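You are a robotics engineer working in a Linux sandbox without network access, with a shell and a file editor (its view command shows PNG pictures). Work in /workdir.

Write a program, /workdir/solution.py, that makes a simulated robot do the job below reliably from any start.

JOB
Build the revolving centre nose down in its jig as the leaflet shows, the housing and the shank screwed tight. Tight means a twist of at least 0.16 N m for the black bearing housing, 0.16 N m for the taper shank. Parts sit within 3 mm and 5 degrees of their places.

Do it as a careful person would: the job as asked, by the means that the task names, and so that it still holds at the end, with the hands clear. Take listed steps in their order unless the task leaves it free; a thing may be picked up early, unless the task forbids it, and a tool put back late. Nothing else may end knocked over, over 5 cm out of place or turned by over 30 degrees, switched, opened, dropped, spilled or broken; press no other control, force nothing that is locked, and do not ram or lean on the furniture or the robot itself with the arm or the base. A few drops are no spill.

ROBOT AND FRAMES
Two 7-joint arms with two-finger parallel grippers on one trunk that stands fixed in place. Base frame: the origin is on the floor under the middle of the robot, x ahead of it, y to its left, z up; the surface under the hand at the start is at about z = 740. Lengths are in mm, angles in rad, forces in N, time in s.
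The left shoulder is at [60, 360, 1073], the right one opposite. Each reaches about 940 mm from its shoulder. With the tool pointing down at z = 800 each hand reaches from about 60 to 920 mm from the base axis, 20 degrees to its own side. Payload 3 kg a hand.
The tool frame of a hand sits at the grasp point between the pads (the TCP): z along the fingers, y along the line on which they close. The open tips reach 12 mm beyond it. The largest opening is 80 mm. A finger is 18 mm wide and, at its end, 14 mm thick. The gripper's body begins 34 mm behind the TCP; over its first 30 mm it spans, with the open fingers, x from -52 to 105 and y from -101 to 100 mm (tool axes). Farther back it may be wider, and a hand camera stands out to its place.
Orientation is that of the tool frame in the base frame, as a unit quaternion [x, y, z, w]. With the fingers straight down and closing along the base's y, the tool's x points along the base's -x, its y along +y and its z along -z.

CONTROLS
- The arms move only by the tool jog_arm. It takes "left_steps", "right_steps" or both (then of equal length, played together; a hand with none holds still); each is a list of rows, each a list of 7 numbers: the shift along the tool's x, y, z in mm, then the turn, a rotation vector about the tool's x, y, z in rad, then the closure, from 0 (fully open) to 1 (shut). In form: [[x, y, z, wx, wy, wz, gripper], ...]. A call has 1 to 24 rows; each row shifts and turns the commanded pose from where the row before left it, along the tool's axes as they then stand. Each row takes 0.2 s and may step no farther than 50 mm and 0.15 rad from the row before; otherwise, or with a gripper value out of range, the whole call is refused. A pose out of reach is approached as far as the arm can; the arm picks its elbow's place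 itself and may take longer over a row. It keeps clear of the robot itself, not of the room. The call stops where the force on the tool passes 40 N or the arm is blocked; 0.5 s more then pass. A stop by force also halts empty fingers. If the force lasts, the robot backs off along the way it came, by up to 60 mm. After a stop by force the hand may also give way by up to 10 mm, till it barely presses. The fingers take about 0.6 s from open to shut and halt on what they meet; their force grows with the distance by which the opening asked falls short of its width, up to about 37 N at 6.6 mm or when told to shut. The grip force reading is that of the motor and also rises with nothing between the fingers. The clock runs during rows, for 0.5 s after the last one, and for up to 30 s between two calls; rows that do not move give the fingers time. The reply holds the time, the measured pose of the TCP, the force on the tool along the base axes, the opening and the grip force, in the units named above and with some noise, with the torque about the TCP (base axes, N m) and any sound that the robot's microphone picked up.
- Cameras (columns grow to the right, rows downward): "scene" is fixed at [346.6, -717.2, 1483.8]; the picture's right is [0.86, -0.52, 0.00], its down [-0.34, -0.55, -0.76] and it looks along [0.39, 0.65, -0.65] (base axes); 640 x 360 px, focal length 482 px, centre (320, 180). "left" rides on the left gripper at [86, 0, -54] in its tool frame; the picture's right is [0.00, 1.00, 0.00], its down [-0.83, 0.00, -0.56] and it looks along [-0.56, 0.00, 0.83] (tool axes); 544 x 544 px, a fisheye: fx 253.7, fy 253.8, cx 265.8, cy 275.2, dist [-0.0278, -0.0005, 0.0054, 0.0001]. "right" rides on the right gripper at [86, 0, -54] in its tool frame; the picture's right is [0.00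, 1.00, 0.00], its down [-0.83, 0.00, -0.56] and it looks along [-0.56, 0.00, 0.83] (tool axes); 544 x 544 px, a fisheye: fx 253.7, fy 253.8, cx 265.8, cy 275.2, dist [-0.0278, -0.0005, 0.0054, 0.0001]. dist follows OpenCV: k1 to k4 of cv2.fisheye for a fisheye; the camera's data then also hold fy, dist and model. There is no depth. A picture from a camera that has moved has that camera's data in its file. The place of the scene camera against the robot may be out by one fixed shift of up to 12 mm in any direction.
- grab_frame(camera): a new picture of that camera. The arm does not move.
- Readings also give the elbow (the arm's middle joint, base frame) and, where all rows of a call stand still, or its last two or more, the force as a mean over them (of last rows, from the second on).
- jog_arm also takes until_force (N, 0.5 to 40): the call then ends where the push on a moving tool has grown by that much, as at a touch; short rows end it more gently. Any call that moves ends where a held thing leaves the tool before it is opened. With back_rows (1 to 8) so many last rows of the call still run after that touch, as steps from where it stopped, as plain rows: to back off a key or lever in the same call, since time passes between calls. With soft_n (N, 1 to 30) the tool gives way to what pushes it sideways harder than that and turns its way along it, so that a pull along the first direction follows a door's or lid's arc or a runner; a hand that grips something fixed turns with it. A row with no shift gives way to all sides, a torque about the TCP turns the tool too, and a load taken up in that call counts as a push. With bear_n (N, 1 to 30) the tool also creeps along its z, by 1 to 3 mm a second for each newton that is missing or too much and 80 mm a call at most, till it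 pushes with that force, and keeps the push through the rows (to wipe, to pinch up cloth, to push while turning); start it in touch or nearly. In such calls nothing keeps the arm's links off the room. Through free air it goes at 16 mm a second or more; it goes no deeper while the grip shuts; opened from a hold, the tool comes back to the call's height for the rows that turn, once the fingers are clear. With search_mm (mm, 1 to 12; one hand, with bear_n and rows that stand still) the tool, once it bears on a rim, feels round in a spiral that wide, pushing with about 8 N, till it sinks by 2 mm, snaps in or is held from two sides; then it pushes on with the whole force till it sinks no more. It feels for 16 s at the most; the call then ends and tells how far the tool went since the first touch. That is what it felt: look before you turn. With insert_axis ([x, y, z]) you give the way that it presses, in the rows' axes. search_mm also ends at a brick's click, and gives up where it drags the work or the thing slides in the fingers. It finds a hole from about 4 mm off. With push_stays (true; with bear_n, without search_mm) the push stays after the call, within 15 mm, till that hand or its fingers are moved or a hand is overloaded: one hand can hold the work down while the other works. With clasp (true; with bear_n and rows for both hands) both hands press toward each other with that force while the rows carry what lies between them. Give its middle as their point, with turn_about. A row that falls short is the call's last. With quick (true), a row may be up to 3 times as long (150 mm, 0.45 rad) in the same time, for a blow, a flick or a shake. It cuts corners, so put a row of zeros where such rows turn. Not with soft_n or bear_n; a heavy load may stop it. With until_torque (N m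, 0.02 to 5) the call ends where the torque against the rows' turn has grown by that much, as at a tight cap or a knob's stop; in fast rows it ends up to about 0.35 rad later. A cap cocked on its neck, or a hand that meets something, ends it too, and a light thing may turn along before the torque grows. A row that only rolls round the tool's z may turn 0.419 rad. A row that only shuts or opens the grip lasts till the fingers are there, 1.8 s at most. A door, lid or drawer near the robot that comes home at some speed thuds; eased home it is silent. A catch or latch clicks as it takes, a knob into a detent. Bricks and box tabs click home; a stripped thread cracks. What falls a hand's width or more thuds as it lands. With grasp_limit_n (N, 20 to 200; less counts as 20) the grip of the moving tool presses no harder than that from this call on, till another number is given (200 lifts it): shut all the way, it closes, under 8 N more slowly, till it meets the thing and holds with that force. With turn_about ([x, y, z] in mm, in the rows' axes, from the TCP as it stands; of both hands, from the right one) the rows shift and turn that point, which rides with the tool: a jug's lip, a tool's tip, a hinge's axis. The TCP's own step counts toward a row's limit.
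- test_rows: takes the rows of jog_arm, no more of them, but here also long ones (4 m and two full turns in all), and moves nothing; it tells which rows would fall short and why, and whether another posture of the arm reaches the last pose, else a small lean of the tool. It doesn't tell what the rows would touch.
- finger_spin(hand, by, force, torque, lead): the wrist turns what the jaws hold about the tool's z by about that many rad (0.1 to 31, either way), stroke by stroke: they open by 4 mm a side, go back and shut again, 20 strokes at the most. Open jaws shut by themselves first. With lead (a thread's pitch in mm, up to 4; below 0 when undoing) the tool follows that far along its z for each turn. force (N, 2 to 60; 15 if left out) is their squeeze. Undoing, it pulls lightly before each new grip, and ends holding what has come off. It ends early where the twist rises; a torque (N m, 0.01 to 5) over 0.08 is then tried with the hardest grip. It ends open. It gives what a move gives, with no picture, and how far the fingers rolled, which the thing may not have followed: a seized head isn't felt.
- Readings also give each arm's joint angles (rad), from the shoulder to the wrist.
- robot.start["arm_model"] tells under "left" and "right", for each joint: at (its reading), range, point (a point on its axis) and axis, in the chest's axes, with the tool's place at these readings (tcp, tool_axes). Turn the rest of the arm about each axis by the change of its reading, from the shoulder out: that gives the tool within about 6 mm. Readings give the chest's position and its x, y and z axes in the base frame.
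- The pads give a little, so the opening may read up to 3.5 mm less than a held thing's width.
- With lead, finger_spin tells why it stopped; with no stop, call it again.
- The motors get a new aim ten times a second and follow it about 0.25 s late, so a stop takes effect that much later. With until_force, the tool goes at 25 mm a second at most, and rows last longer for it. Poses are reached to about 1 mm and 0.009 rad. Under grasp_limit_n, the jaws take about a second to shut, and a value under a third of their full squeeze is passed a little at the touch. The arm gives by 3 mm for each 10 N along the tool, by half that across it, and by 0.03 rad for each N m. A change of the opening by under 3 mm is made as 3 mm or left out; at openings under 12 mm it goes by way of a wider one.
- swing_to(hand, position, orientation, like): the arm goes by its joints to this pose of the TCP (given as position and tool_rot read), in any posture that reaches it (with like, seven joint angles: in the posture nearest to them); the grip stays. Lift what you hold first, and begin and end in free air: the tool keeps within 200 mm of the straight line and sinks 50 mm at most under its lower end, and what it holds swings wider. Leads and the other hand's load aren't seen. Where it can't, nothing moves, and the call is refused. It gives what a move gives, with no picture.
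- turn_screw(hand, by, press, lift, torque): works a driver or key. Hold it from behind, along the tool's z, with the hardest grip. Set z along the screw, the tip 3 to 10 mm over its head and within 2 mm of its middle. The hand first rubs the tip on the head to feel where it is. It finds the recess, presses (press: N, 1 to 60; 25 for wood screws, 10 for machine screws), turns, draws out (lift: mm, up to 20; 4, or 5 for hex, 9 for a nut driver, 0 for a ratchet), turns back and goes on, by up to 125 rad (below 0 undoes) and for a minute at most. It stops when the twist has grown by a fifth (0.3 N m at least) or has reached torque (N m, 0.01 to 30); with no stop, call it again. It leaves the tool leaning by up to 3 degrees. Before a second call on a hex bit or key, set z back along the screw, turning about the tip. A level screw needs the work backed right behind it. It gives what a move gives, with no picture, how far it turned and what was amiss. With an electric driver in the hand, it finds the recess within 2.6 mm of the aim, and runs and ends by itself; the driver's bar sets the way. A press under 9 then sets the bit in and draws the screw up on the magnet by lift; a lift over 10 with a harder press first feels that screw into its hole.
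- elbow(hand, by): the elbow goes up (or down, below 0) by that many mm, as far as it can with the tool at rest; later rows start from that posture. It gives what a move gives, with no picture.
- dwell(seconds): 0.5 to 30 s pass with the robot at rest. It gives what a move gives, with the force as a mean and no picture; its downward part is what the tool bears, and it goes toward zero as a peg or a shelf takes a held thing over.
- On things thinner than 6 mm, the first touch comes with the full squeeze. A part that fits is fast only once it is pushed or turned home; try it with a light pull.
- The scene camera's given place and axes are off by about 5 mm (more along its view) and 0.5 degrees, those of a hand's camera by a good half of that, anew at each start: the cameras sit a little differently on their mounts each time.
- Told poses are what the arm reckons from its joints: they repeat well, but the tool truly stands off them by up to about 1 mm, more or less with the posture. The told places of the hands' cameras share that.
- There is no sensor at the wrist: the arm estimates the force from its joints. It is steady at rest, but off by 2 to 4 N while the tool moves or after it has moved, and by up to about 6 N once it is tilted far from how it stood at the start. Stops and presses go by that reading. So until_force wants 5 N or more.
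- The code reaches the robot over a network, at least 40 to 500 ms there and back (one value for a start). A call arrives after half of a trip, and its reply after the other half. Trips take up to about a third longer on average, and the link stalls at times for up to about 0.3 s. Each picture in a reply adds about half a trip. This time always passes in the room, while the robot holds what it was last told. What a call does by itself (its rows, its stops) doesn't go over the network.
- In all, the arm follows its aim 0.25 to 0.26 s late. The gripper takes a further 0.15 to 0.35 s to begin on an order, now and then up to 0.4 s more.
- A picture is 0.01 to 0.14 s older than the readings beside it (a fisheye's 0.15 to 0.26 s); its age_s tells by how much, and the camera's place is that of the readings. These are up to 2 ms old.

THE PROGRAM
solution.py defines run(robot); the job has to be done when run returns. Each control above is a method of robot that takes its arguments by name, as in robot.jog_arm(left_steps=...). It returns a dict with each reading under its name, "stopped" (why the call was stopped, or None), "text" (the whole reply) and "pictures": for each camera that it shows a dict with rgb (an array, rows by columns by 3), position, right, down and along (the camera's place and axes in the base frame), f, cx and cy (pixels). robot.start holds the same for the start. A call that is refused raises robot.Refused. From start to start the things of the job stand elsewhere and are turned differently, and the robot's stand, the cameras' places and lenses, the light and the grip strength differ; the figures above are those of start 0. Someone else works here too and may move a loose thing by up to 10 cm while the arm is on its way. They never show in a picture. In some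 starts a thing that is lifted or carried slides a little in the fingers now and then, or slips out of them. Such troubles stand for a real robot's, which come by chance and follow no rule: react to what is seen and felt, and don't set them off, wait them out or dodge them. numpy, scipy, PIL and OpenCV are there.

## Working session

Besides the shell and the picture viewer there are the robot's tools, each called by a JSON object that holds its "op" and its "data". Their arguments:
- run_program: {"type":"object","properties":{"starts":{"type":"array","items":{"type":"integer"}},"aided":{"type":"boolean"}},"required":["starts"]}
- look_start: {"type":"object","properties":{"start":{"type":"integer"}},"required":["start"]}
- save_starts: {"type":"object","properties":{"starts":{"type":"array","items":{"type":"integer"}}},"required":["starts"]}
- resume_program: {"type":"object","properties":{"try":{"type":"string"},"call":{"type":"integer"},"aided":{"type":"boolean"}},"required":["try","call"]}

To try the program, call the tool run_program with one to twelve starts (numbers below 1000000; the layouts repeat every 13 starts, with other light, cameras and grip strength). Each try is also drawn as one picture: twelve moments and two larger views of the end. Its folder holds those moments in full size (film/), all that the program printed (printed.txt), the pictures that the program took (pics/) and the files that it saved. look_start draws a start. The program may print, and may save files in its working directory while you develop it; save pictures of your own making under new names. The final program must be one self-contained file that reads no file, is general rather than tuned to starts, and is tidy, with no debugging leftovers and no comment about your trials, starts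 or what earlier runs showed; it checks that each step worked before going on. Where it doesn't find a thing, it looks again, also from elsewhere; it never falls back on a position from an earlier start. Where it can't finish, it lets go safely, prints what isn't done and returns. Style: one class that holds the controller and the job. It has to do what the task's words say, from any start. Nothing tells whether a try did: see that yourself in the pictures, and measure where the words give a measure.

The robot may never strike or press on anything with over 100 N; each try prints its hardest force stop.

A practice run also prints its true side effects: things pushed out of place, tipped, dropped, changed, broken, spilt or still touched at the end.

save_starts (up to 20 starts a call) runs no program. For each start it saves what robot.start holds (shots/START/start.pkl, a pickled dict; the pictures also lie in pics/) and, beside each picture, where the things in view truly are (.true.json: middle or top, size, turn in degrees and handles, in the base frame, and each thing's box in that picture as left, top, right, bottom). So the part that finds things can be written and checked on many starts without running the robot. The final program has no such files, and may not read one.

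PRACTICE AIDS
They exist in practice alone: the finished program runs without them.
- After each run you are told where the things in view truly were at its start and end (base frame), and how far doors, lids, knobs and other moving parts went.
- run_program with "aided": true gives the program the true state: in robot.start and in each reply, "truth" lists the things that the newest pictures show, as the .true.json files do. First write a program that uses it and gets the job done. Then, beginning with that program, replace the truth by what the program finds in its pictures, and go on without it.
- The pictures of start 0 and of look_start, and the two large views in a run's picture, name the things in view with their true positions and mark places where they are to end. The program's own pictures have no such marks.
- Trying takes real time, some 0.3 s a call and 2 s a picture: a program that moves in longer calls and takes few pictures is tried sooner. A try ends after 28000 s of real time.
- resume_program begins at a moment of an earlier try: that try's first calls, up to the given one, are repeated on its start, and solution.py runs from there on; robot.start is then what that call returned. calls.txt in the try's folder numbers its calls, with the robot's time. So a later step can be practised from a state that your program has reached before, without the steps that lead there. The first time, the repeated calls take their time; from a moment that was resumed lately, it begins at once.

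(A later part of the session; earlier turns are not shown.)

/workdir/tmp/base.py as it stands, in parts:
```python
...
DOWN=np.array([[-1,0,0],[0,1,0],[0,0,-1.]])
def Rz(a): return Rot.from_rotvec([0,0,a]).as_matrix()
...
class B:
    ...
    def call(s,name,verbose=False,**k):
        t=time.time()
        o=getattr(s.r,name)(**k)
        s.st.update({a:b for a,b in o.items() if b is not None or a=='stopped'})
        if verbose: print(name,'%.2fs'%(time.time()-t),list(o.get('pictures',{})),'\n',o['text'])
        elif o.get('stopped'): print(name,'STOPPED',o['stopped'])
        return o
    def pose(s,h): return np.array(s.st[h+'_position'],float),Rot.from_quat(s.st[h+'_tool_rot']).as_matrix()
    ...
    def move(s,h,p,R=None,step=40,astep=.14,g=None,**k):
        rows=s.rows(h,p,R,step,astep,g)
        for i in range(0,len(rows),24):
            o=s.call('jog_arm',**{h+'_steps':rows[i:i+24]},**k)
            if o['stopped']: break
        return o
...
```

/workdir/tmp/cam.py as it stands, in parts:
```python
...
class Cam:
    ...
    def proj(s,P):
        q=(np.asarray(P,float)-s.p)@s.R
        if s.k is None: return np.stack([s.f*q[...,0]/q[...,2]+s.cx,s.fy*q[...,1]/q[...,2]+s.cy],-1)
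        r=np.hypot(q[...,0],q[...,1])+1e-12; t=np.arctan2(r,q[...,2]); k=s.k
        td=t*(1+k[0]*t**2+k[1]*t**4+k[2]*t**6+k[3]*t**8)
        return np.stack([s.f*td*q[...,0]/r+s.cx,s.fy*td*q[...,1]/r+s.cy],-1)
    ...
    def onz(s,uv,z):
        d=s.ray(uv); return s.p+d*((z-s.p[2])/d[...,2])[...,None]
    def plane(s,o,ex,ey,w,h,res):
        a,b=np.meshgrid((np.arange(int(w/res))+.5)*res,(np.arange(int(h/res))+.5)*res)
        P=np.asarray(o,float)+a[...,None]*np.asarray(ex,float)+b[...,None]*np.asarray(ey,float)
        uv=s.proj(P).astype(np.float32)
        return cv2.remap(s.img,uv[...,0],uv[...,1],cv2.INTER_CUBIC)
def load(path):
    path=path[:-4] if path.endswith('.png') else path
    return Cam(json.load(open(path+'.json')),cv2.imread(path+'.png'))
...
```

View /workdir/tmp/a.png

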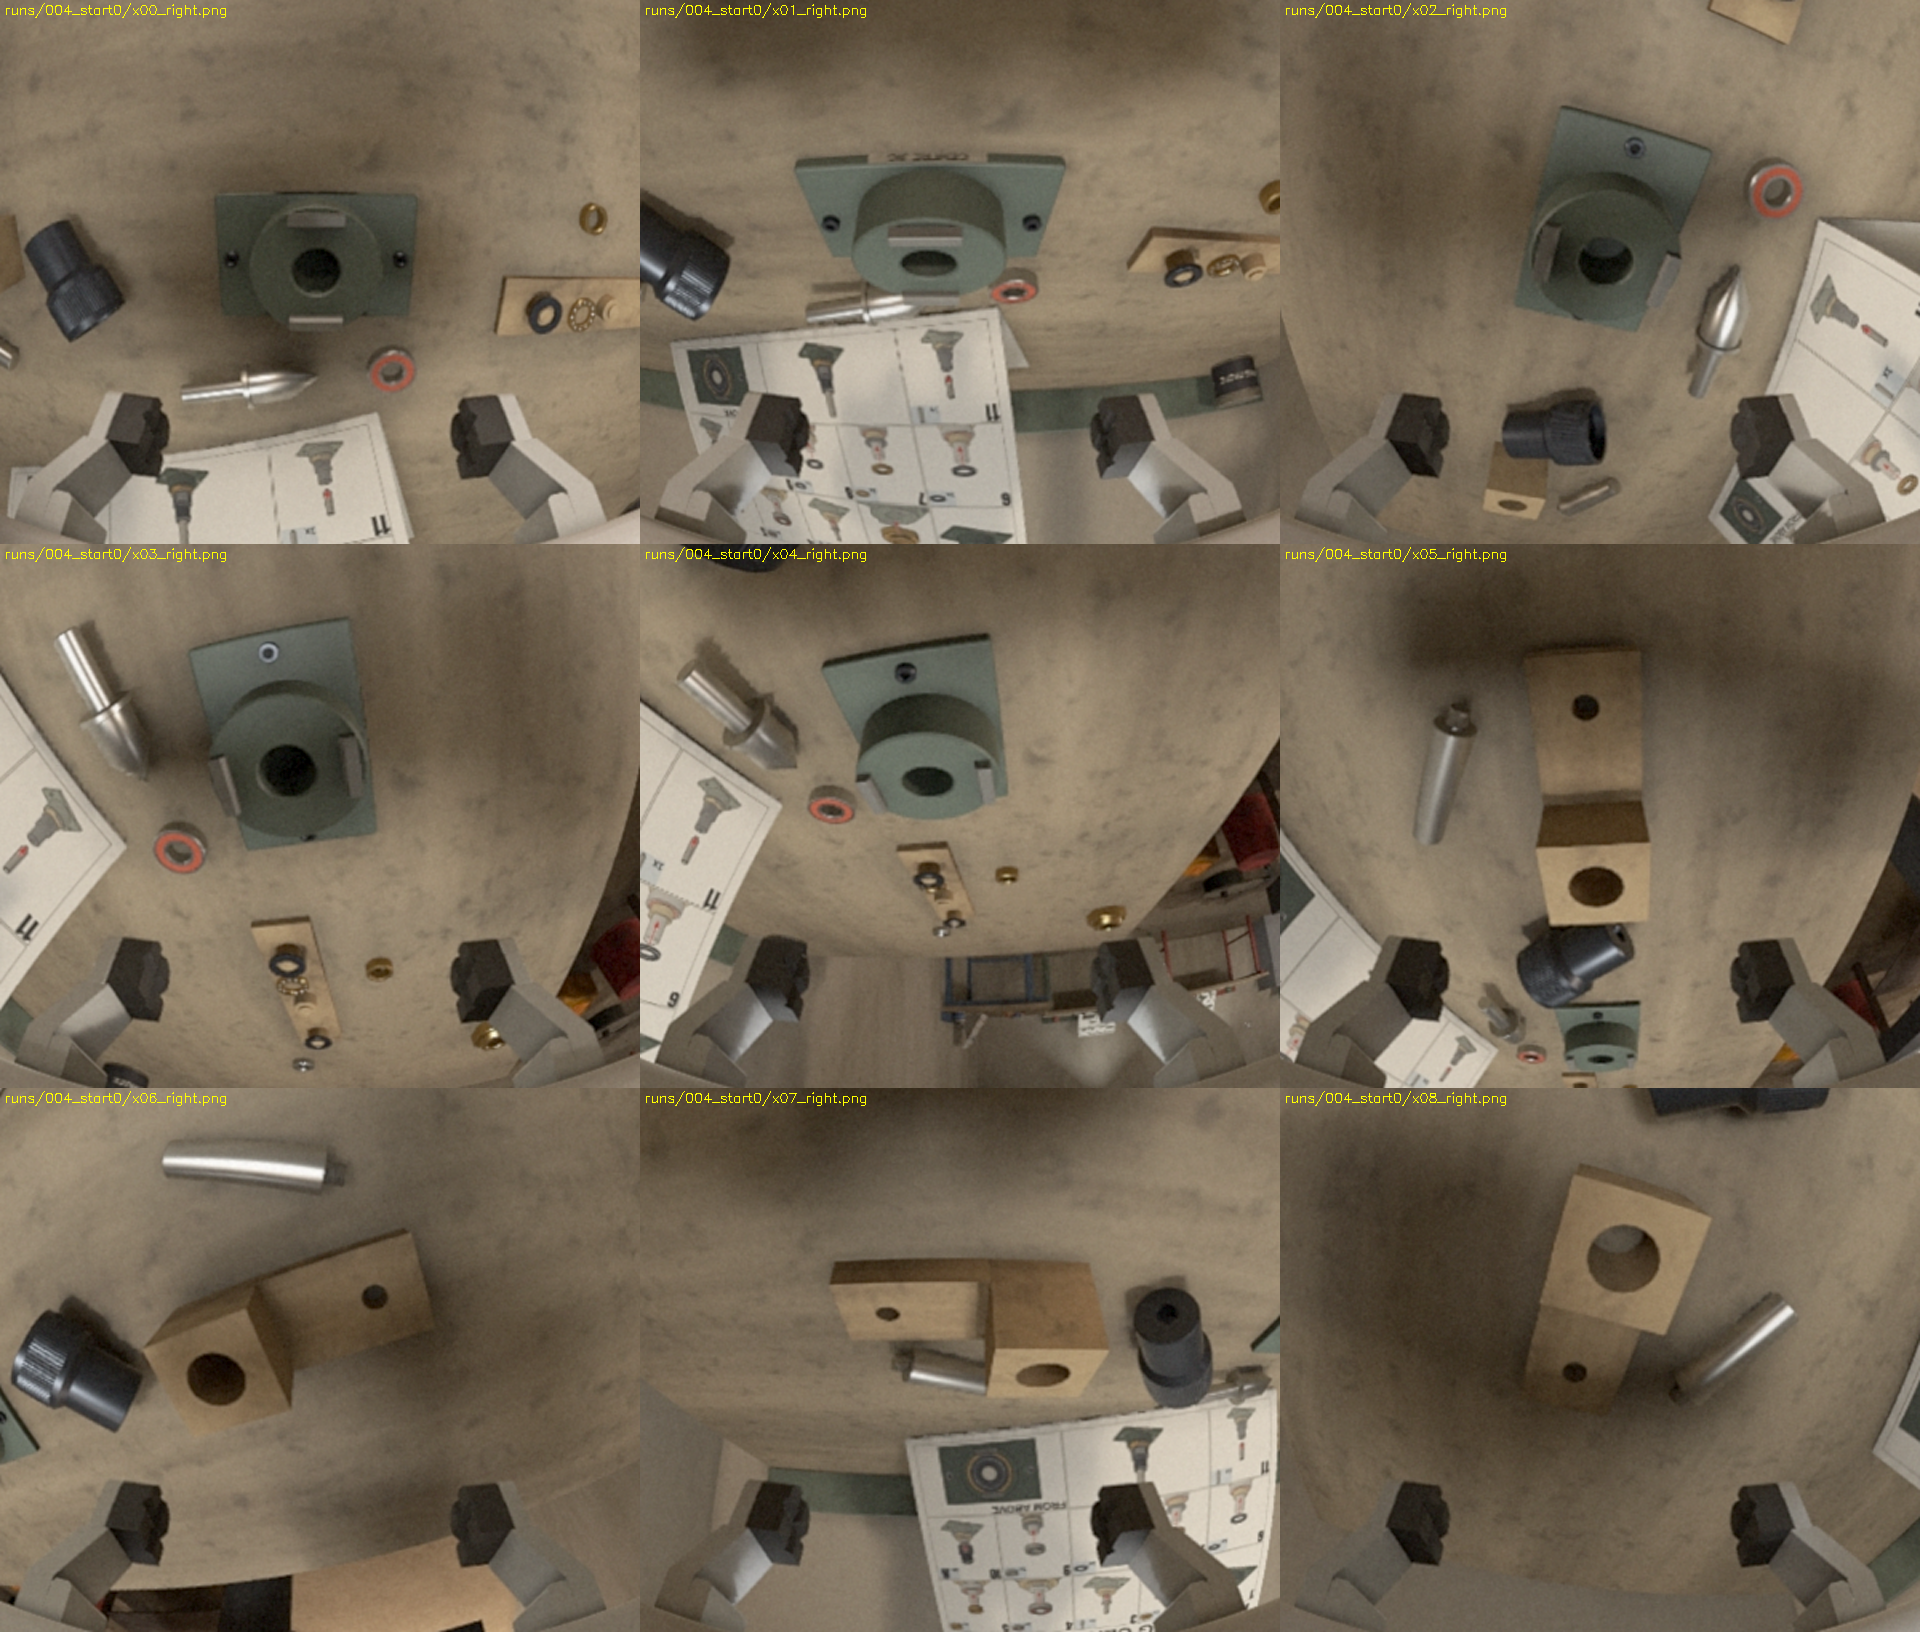

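View /workdir/tmp/b.png

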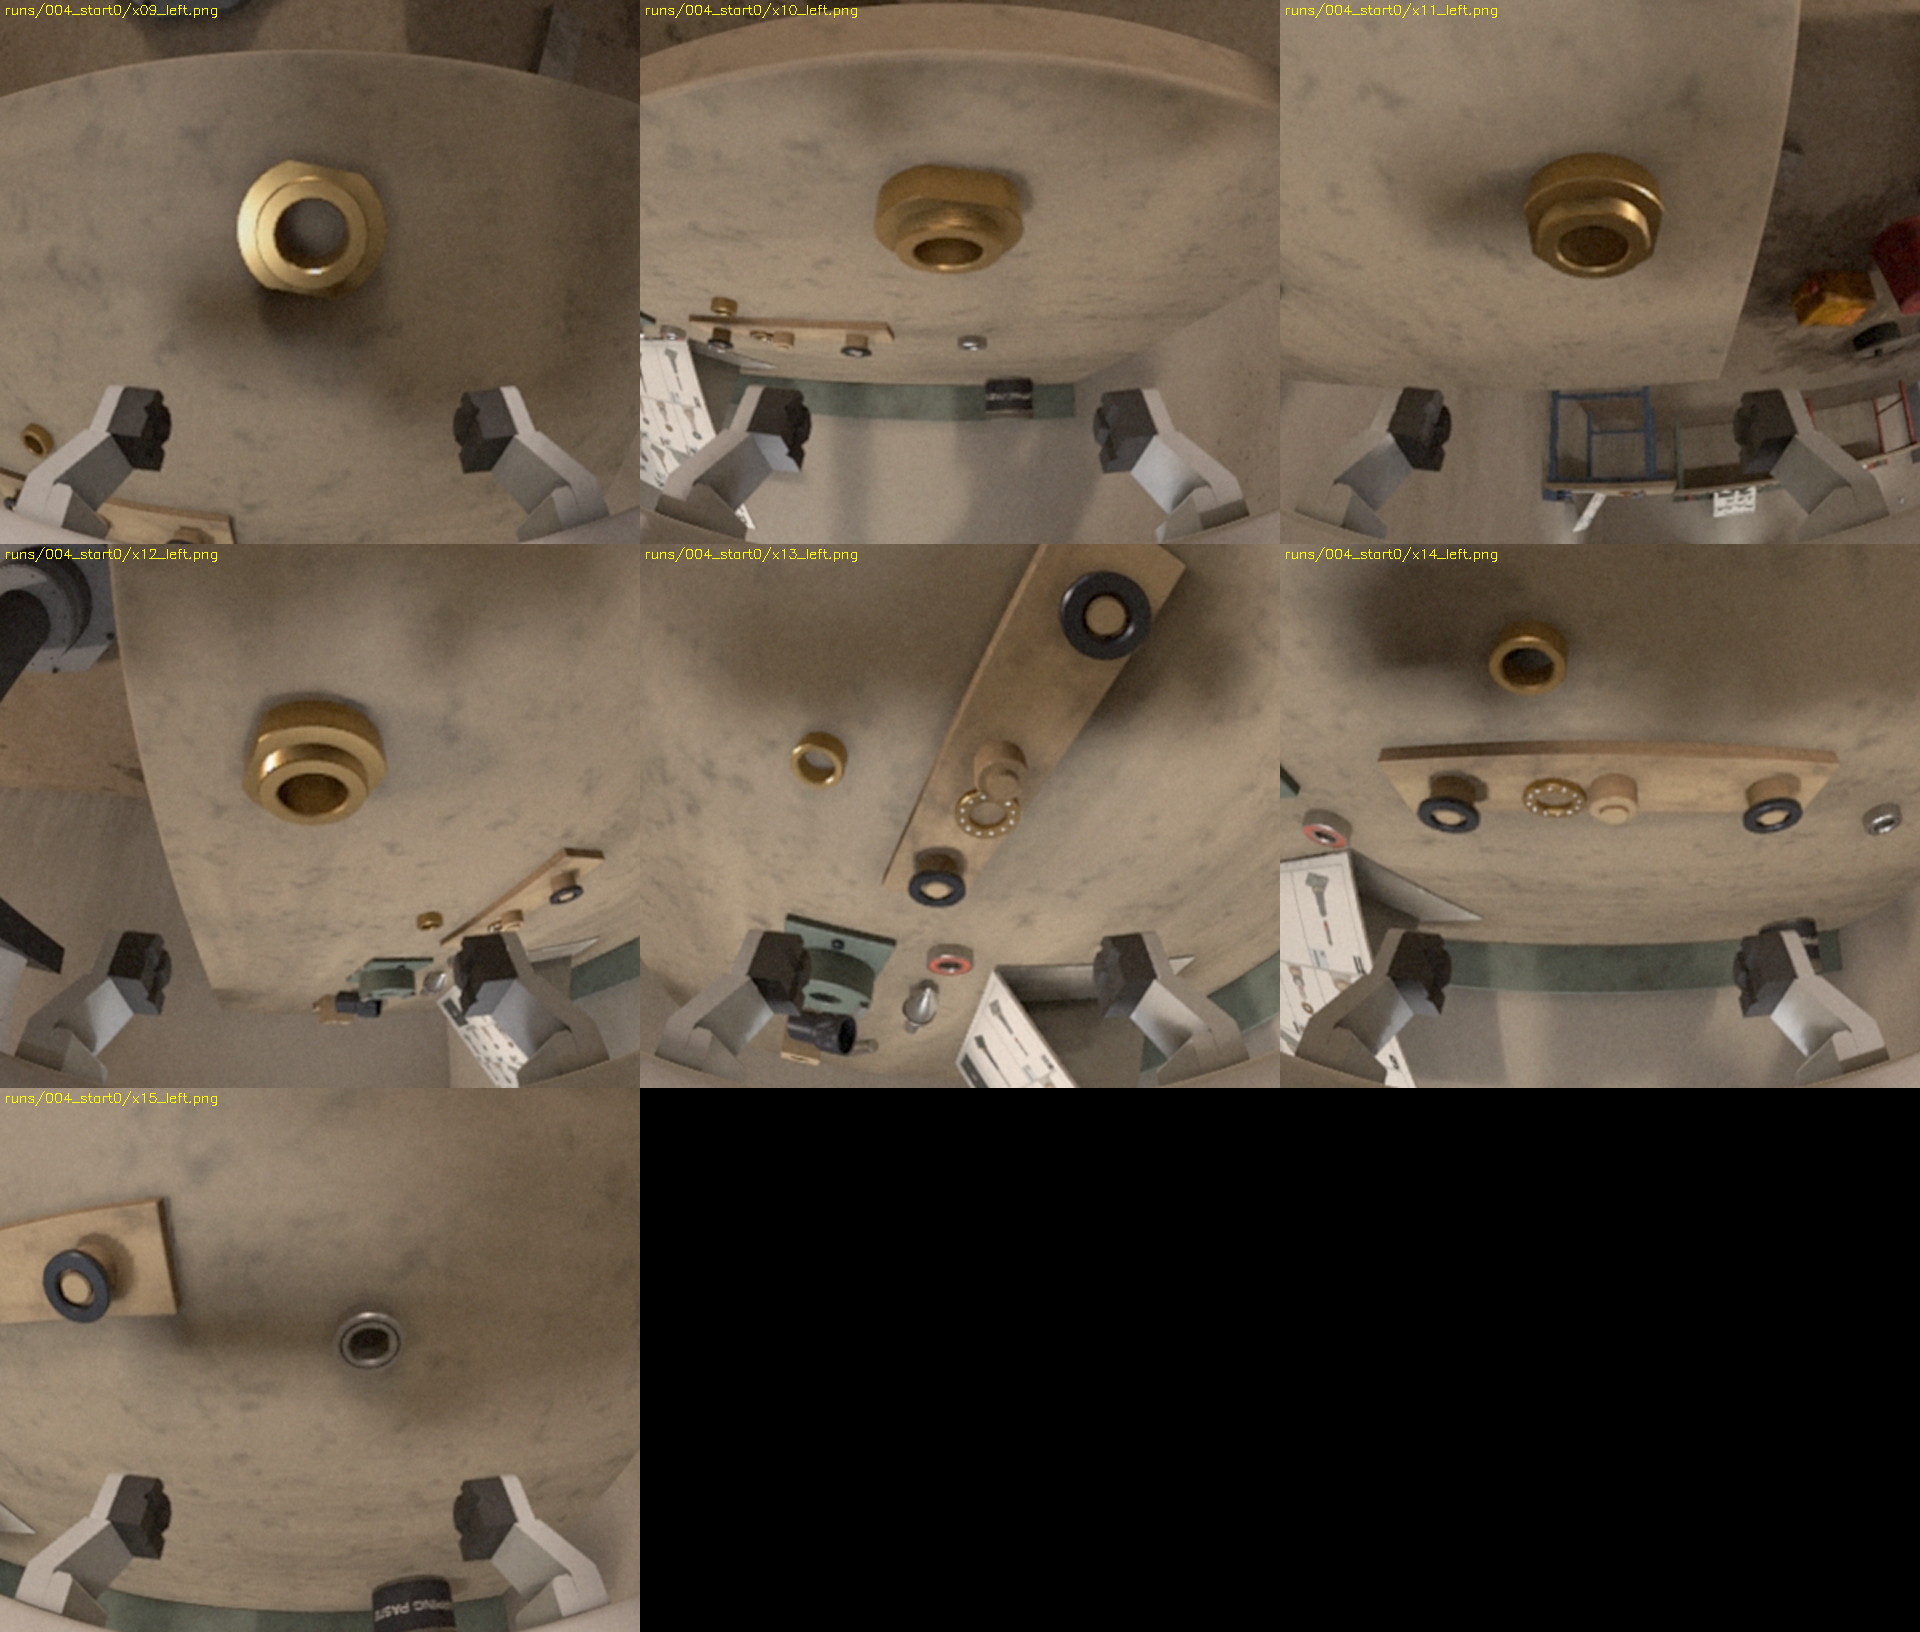

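View /workdir/tmp/c.png

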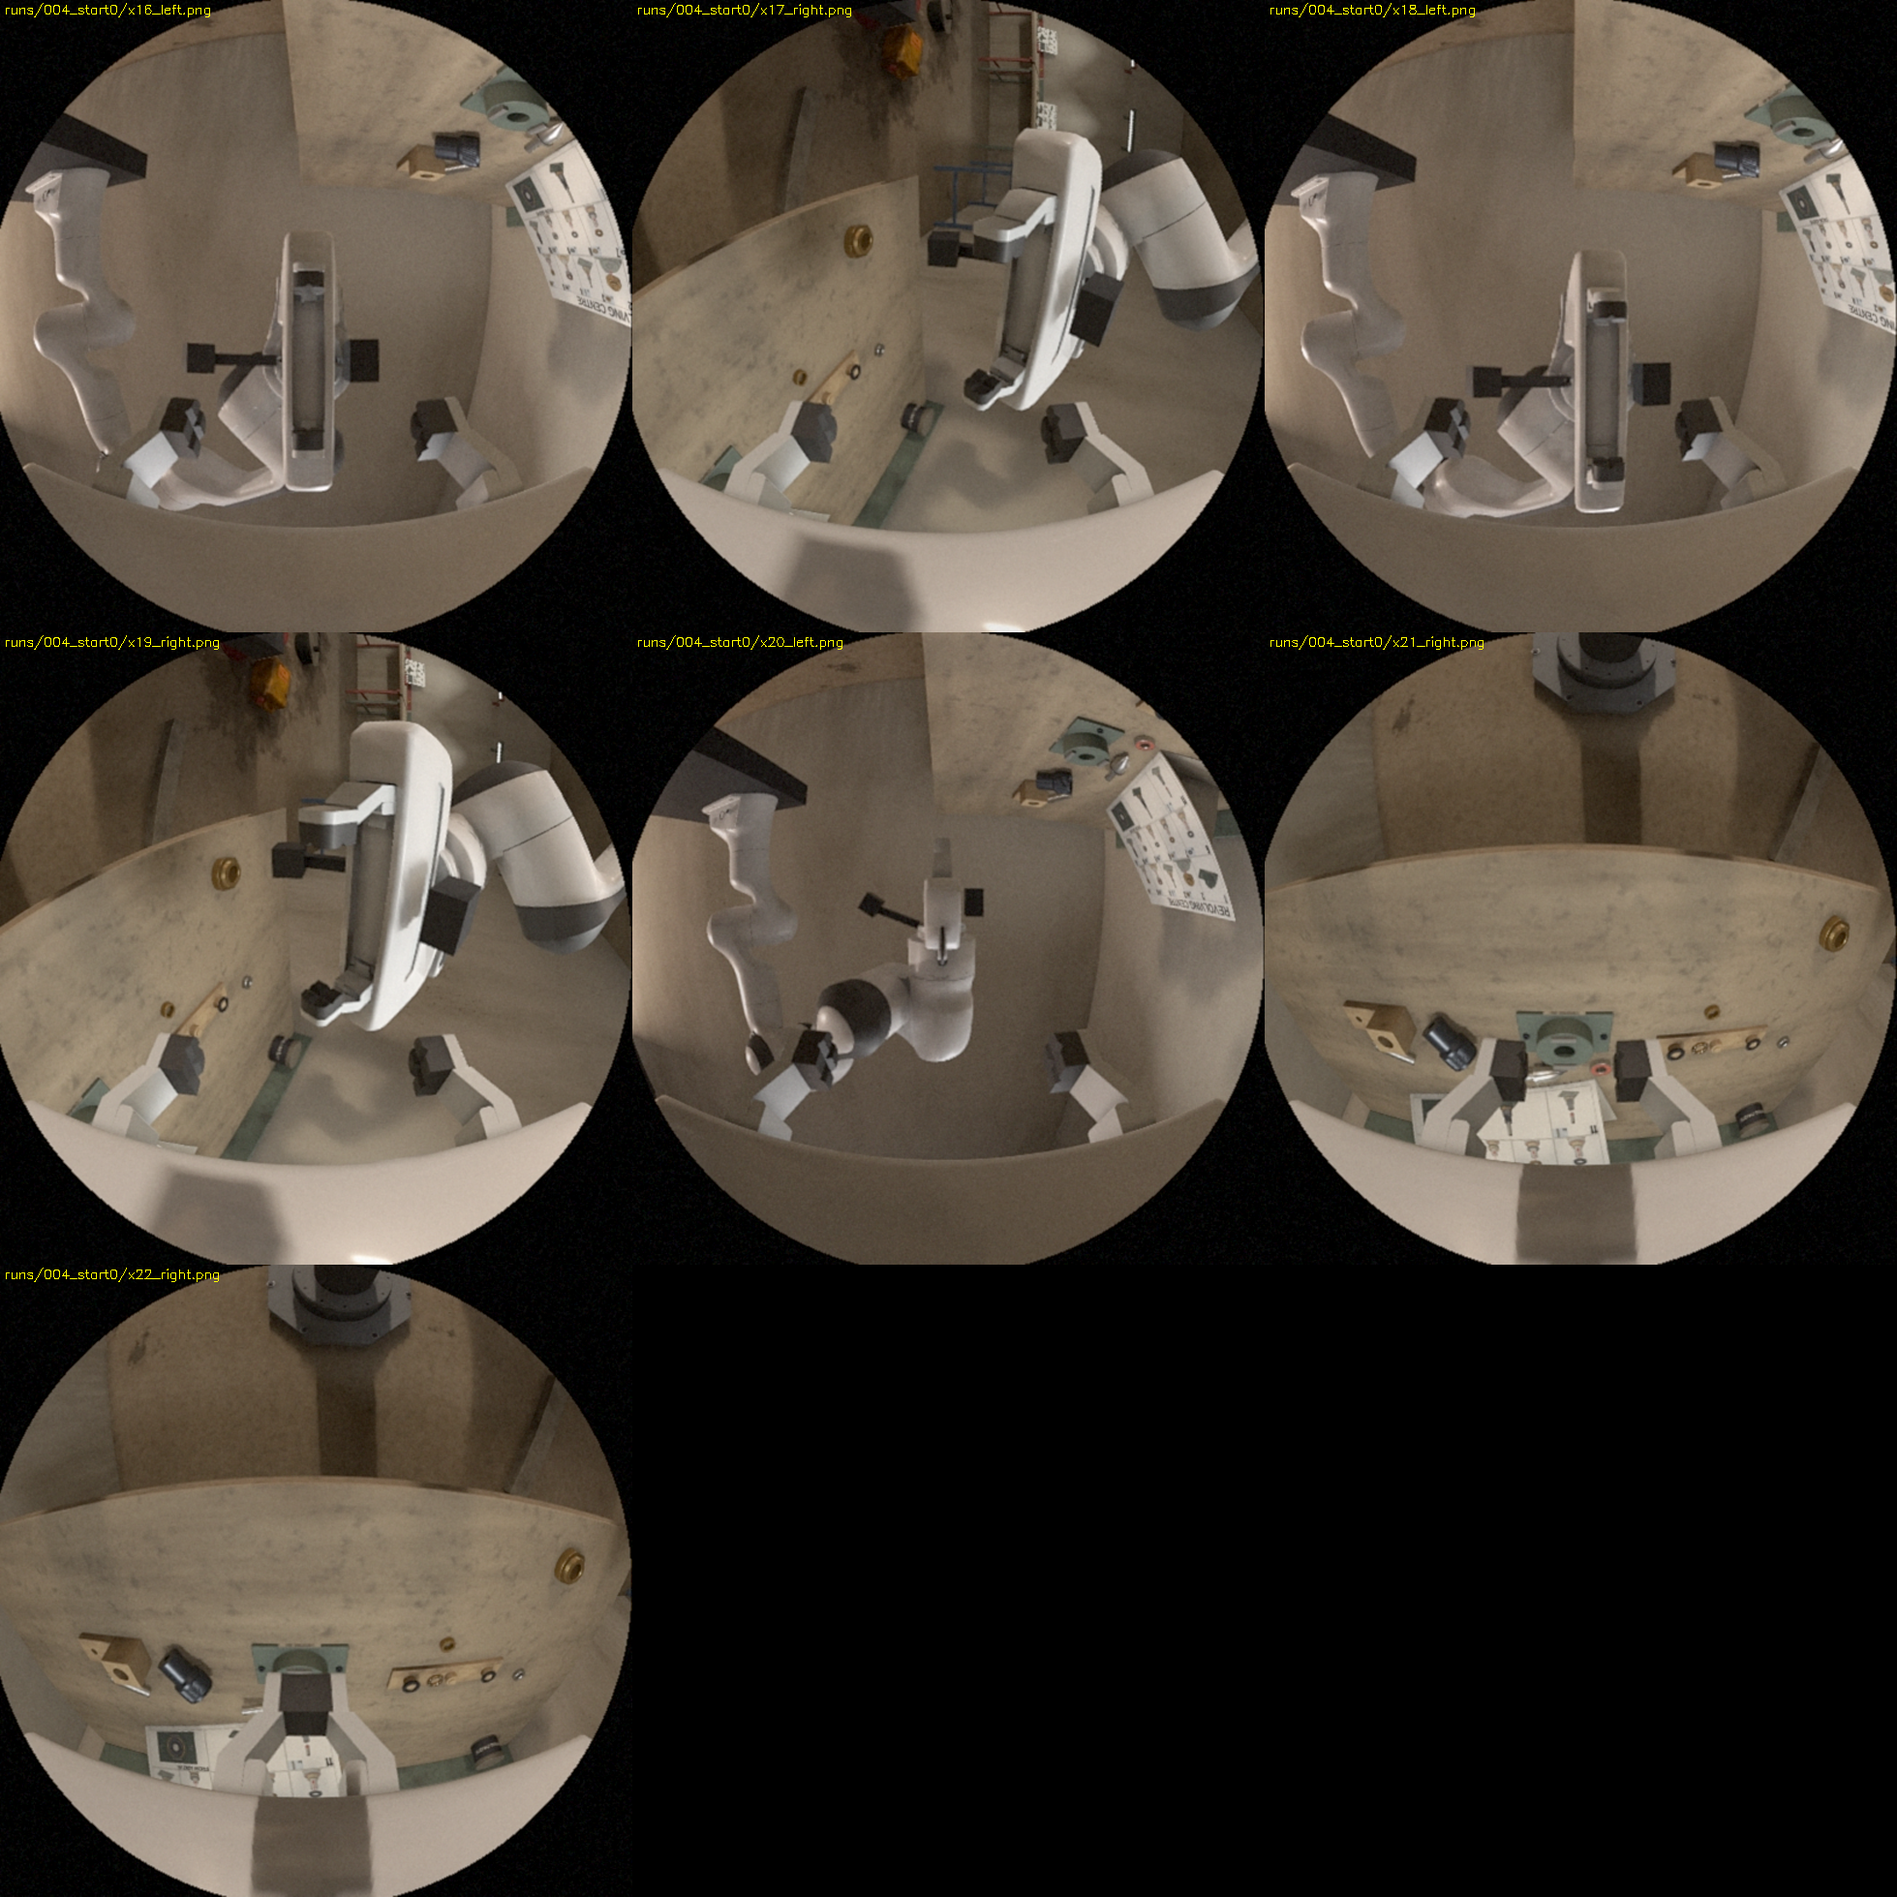

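```bash
cd /workdir; cat > tmp/cal0.py <<'E'
import sys,glob; sys.path.insert(0,'/workdir/tmp')
from cam import *
from scipy.optimize import least_squares
from scipy.spatial.transform import Rotation as Rot
import copy
def corr(c,x):
    c=copy.copy(c); c.p=c.p+c.R@x[:3]; c.R=c.R@Rot.from_rotvec(x[3:6]/1000).as_matrix(); return c
def valid(c,P):
    uv=c.proj(P); u,v=uv[...,0],uv[...,1]
    d=P-c.p; dist=np.linalg.norm(d,axis=-1)
    return (np.hypot(u-c.cx,v-c.cy)<255)&((v<330)|((abs(u-c.cx)<70)&(v<430)))&(-d[...,2]/dist>.5)
def matches(cs):
    o=np.array([520,-700,740.]);W,H=480,1100
    a,b=np.meshgrid(np.arange(W)+.5,np.arange(H)+.5); P=np.stack([a+o[0],b+o[1],a*0+740],-1)
    G=[];M=[]
    for c in cs:
        g=np.log(c.plane(o,[1,0,0],[0,1,0],W,H,1).astype(np.float32).mean(-1)+8)
        G.append(cv2.GaussianBlur(g,(0,0),1.2)-cv2.GaussianBlur(g,(0,0),5)); M.append(valid(c,P))
    out=[]
    for i in range(len(cs)):
      for j in range(i):
        m=cv2.erode((M[i]&M[j]).astype(np.uint8),np.ones((57,57)),borderValue=0)
        for y in range(30,H-30,25):
          for x in range(30,W-30,25):
            if not m[y,x]: continue
            t=G[i][y-18:y+19,x-18:x+19]; w=G[j][y-28:y+29,x-28:x+29]
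            if abs(t).max()>.2 or t.std()>.03: continue
            r=cv2.matchTemplate(w,t,cv2.TM_CCOEFF_NORMED); _,mx,_,(u,v)=cv2.minMaxLoc(r)
            if mx<.75 or not(0<u<20 and 0<v<20): continue
            du=.5*(r[v,u-1]-r[v,u+1])/(r[v,u-1]-2*mx+r[v,u+1]); dv=.5*(r[v-1,u]-r[v+1,u])/(r[v-1,u]-2*mx+r[v+1,u])
            out.append((i,j,*cs[i].proj(P[y,x]),*cs[j].proj(P[y,x]+[u+du-10,v+dv-10,0])))
    return np.array(out)
def calib(cs):
    m=matches(cs)
    def res(x):
        A=np.zeros((len(m),3));B=A.copy()
        for k,c in enumerate(cs):
            c=corr(c,x); s=m[:,0]==k; A[s]=c.onz(m[s,2:4],740+x[6]); s=m[:,1]==k; B[s]=c.onz(m[s,4:6],740+x[6])
        return (A-B)[:,:2].ravel()
    r=least_squares(res,np.zeros(7),loss='cauchy',f_scale=.5)
    print(len(m),r.x.round(2),'before',np.median(abs(res(np.zeros(7)))),'after',np.median(abs(r.fun)))
    e=r.fun.reshape(-1,2)
    for i in range(len(cs)):
        for j in range(i):
            s=(m[:,0]==i)&(m[:,1]==j)
            if s.sum()>25: print('  ',i,j,s.sum(),np.median(e[s],0).round(2),end=';')
    print()
    return r.x
if __name__=='__main__':
    X={}
    for h,fs in(('right',glob.glob('runs/003_start0/x0[0-5]*.png')+glob.glob('runs/004_start0/x0[0-8]*.png')),('left',glob.glob('runs/003_start0/x0[67]*.png')+glob.glob('runs/004_start0/x09*.png')+glob.glob('runs/004_start0/x1[0-5]*.png'))):
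        X[h]=calib([load(f) for f in sorted(fs)]).tolist()
    json.dump(X,open('tmp/cal0.json','w'))
E
python3 tmp/cal0.py
python3 - <<'E'
import cv2,numpy as np
R='/workdir/runs/004_start0/'
def c(f,x,y,s=40):
    im=cv2.imread(R+f+'.png')[y-s:y+s,x-s:x+s]
    return cv2.resize((255*np.clip(im/170.,0,1)**.6).astype(np.uint8),(400,400),interpolation=cv2.INTER_CUBIC)
cv2.imwrite('/workdir/tmp/a.png',np.vstack([np.hstack([c('x16_left',155,370),c('x20_left',155,370),c('x19_right',280,320)]),np.hstack([c('x19_right',280,175),c('x21_right',212,378),c('x17_right',300,335)])]))
E
```

```text
851 [ 0.31 -2.22  1.53 -2.6   5.65 -2.57  0.32] before 1.620402812984679 after 0.4281526212122344
   6 0 64 [-1.47  0.07];   8 0 42 [-1.51  0.17];   8 6 46 [-0.01  0.22];   9 0 39 [-1.43  0.1 ];   9 6 41 [ 0.24 -0.07];   9 8 35 [ 0.34 -0.17];
33 [-0.53  1.23  0.29  1.46  5.32 -2.02  0.06] before 0.6334090232811036 after 0.18268502744061266
```

View /workdir/tmp/a.png

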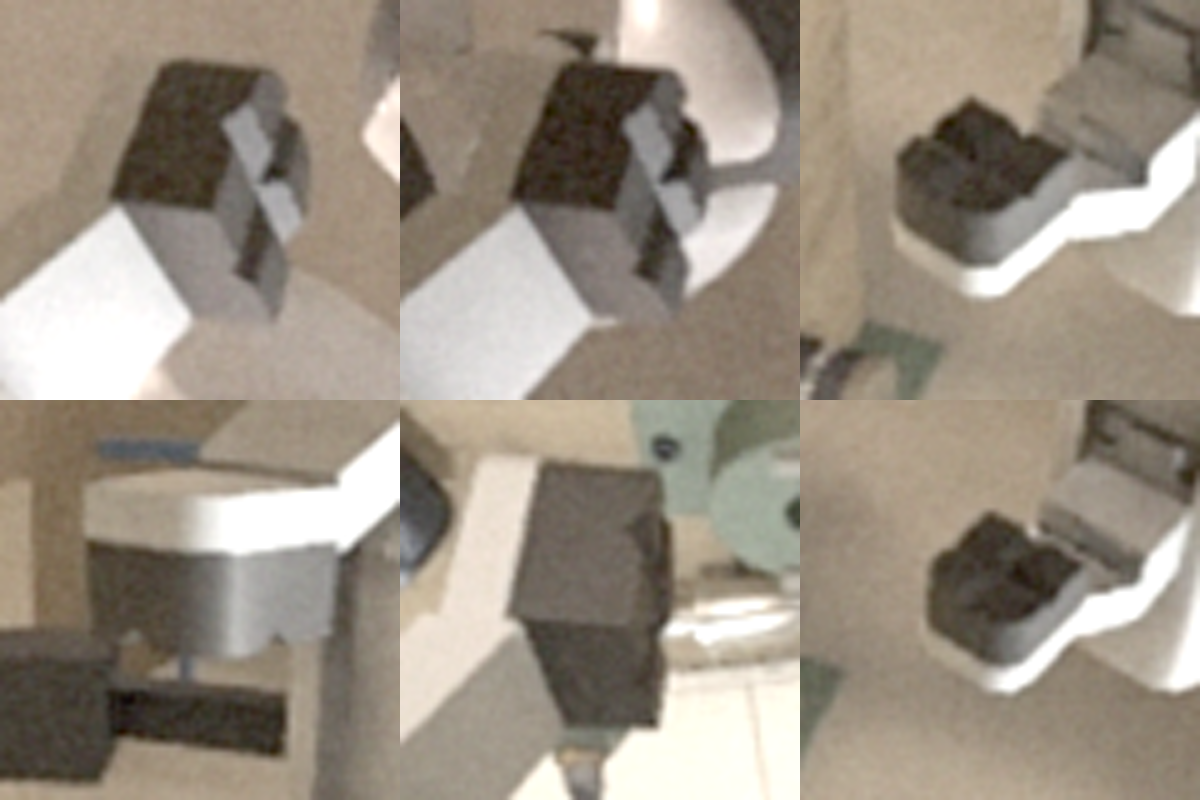

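```bash
cd /workdir
cat tmp/base.py > solution.py; cat >> solution.py <<'E'
def run(robot):
    b=B(robot); D=[]
    rng=np.random.default_rng(int(robot.start['left_position'][0]*10))
    S={'left':np.array([60,360.]),'right':np.array([60,-360.])}
    truth={(t['name'],tuple(t['centre'])):t for t in robot.start['truth']}
    def shot(h,p,R,tag):
        rows=b.rows(h,p,R)+[[0,0,0,0,0,0,b.g[h]]]*2
        for i in range(0,len(rows),24): b.call('jog_arm',**{h+'_steps':rows[i:i+24]})
        o=b.call('grab_frame',camera=h); o=dict(o); o['tag']=tag; o['hand']=h; D.append(o)
    def view(h,t,yaw,dist,tag,d=(-.45,0,.89)):
        t=np.array(t,float); az=np.arctan2(*(t[:2]-S[h])[::-1])
        R=Rz(az+yaw)@DOWN
        p=t-R@(np.array([86,0,-54])+dist*np.array(d)); p[2]=max(p[2],820)
        v=p[:2]-S[h]; n=np.linalg.norm(v); p[:2]=S[h]+v*min(1,785/n)
        shot(h,p,R,tag)
    ws=sorted(t['centre'][1] for t in truth.values() if 'washer' in t['name']); jy=ws[0]-150
    b.move('left',[520,400,1000],DOWN)
    for y in(-520,-300,-80): shot('right',[720,y,980],DOWN,'survey')
    for yaw in(-1.5,0,1.5): view('right',[765,jy,760],yaw,190,'jig',(-.6,0,.8))
    for t in truth.values():
        if t['centre'][1]<0:
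            view('right',t['centre'],0,150,t['name']); view('right',t['centre'],rng.uniform(-1.2,1.2),150,t['name'],(-.57,0,.82))
    p,R=b.pose('right'); b.move('right',p+[-30,0,80]); b.move('right',[520,-400,1000],DOWN)
    for y in(320,100): shot('left',[720,y,980],DOWN,'survey')
    for yaw in(-1.4,0,1.5): view('left',[790,jy+220,760],yaw,190,'rack',(-.6,0,.8))
    for t in truth.values():
        if t['centre'][1]>=0 and 'washer' not in t['name']:
            view('left',t['centre'],0,150,t['name']); view('left',t['centre'],rng.uniform(-1.2,1.2),150,t['name'],(-.57,0,.82))
    pickle.dump((dict(robot.start),D),open('data.pkl','wb'))
E
```

```text
(no output)
```

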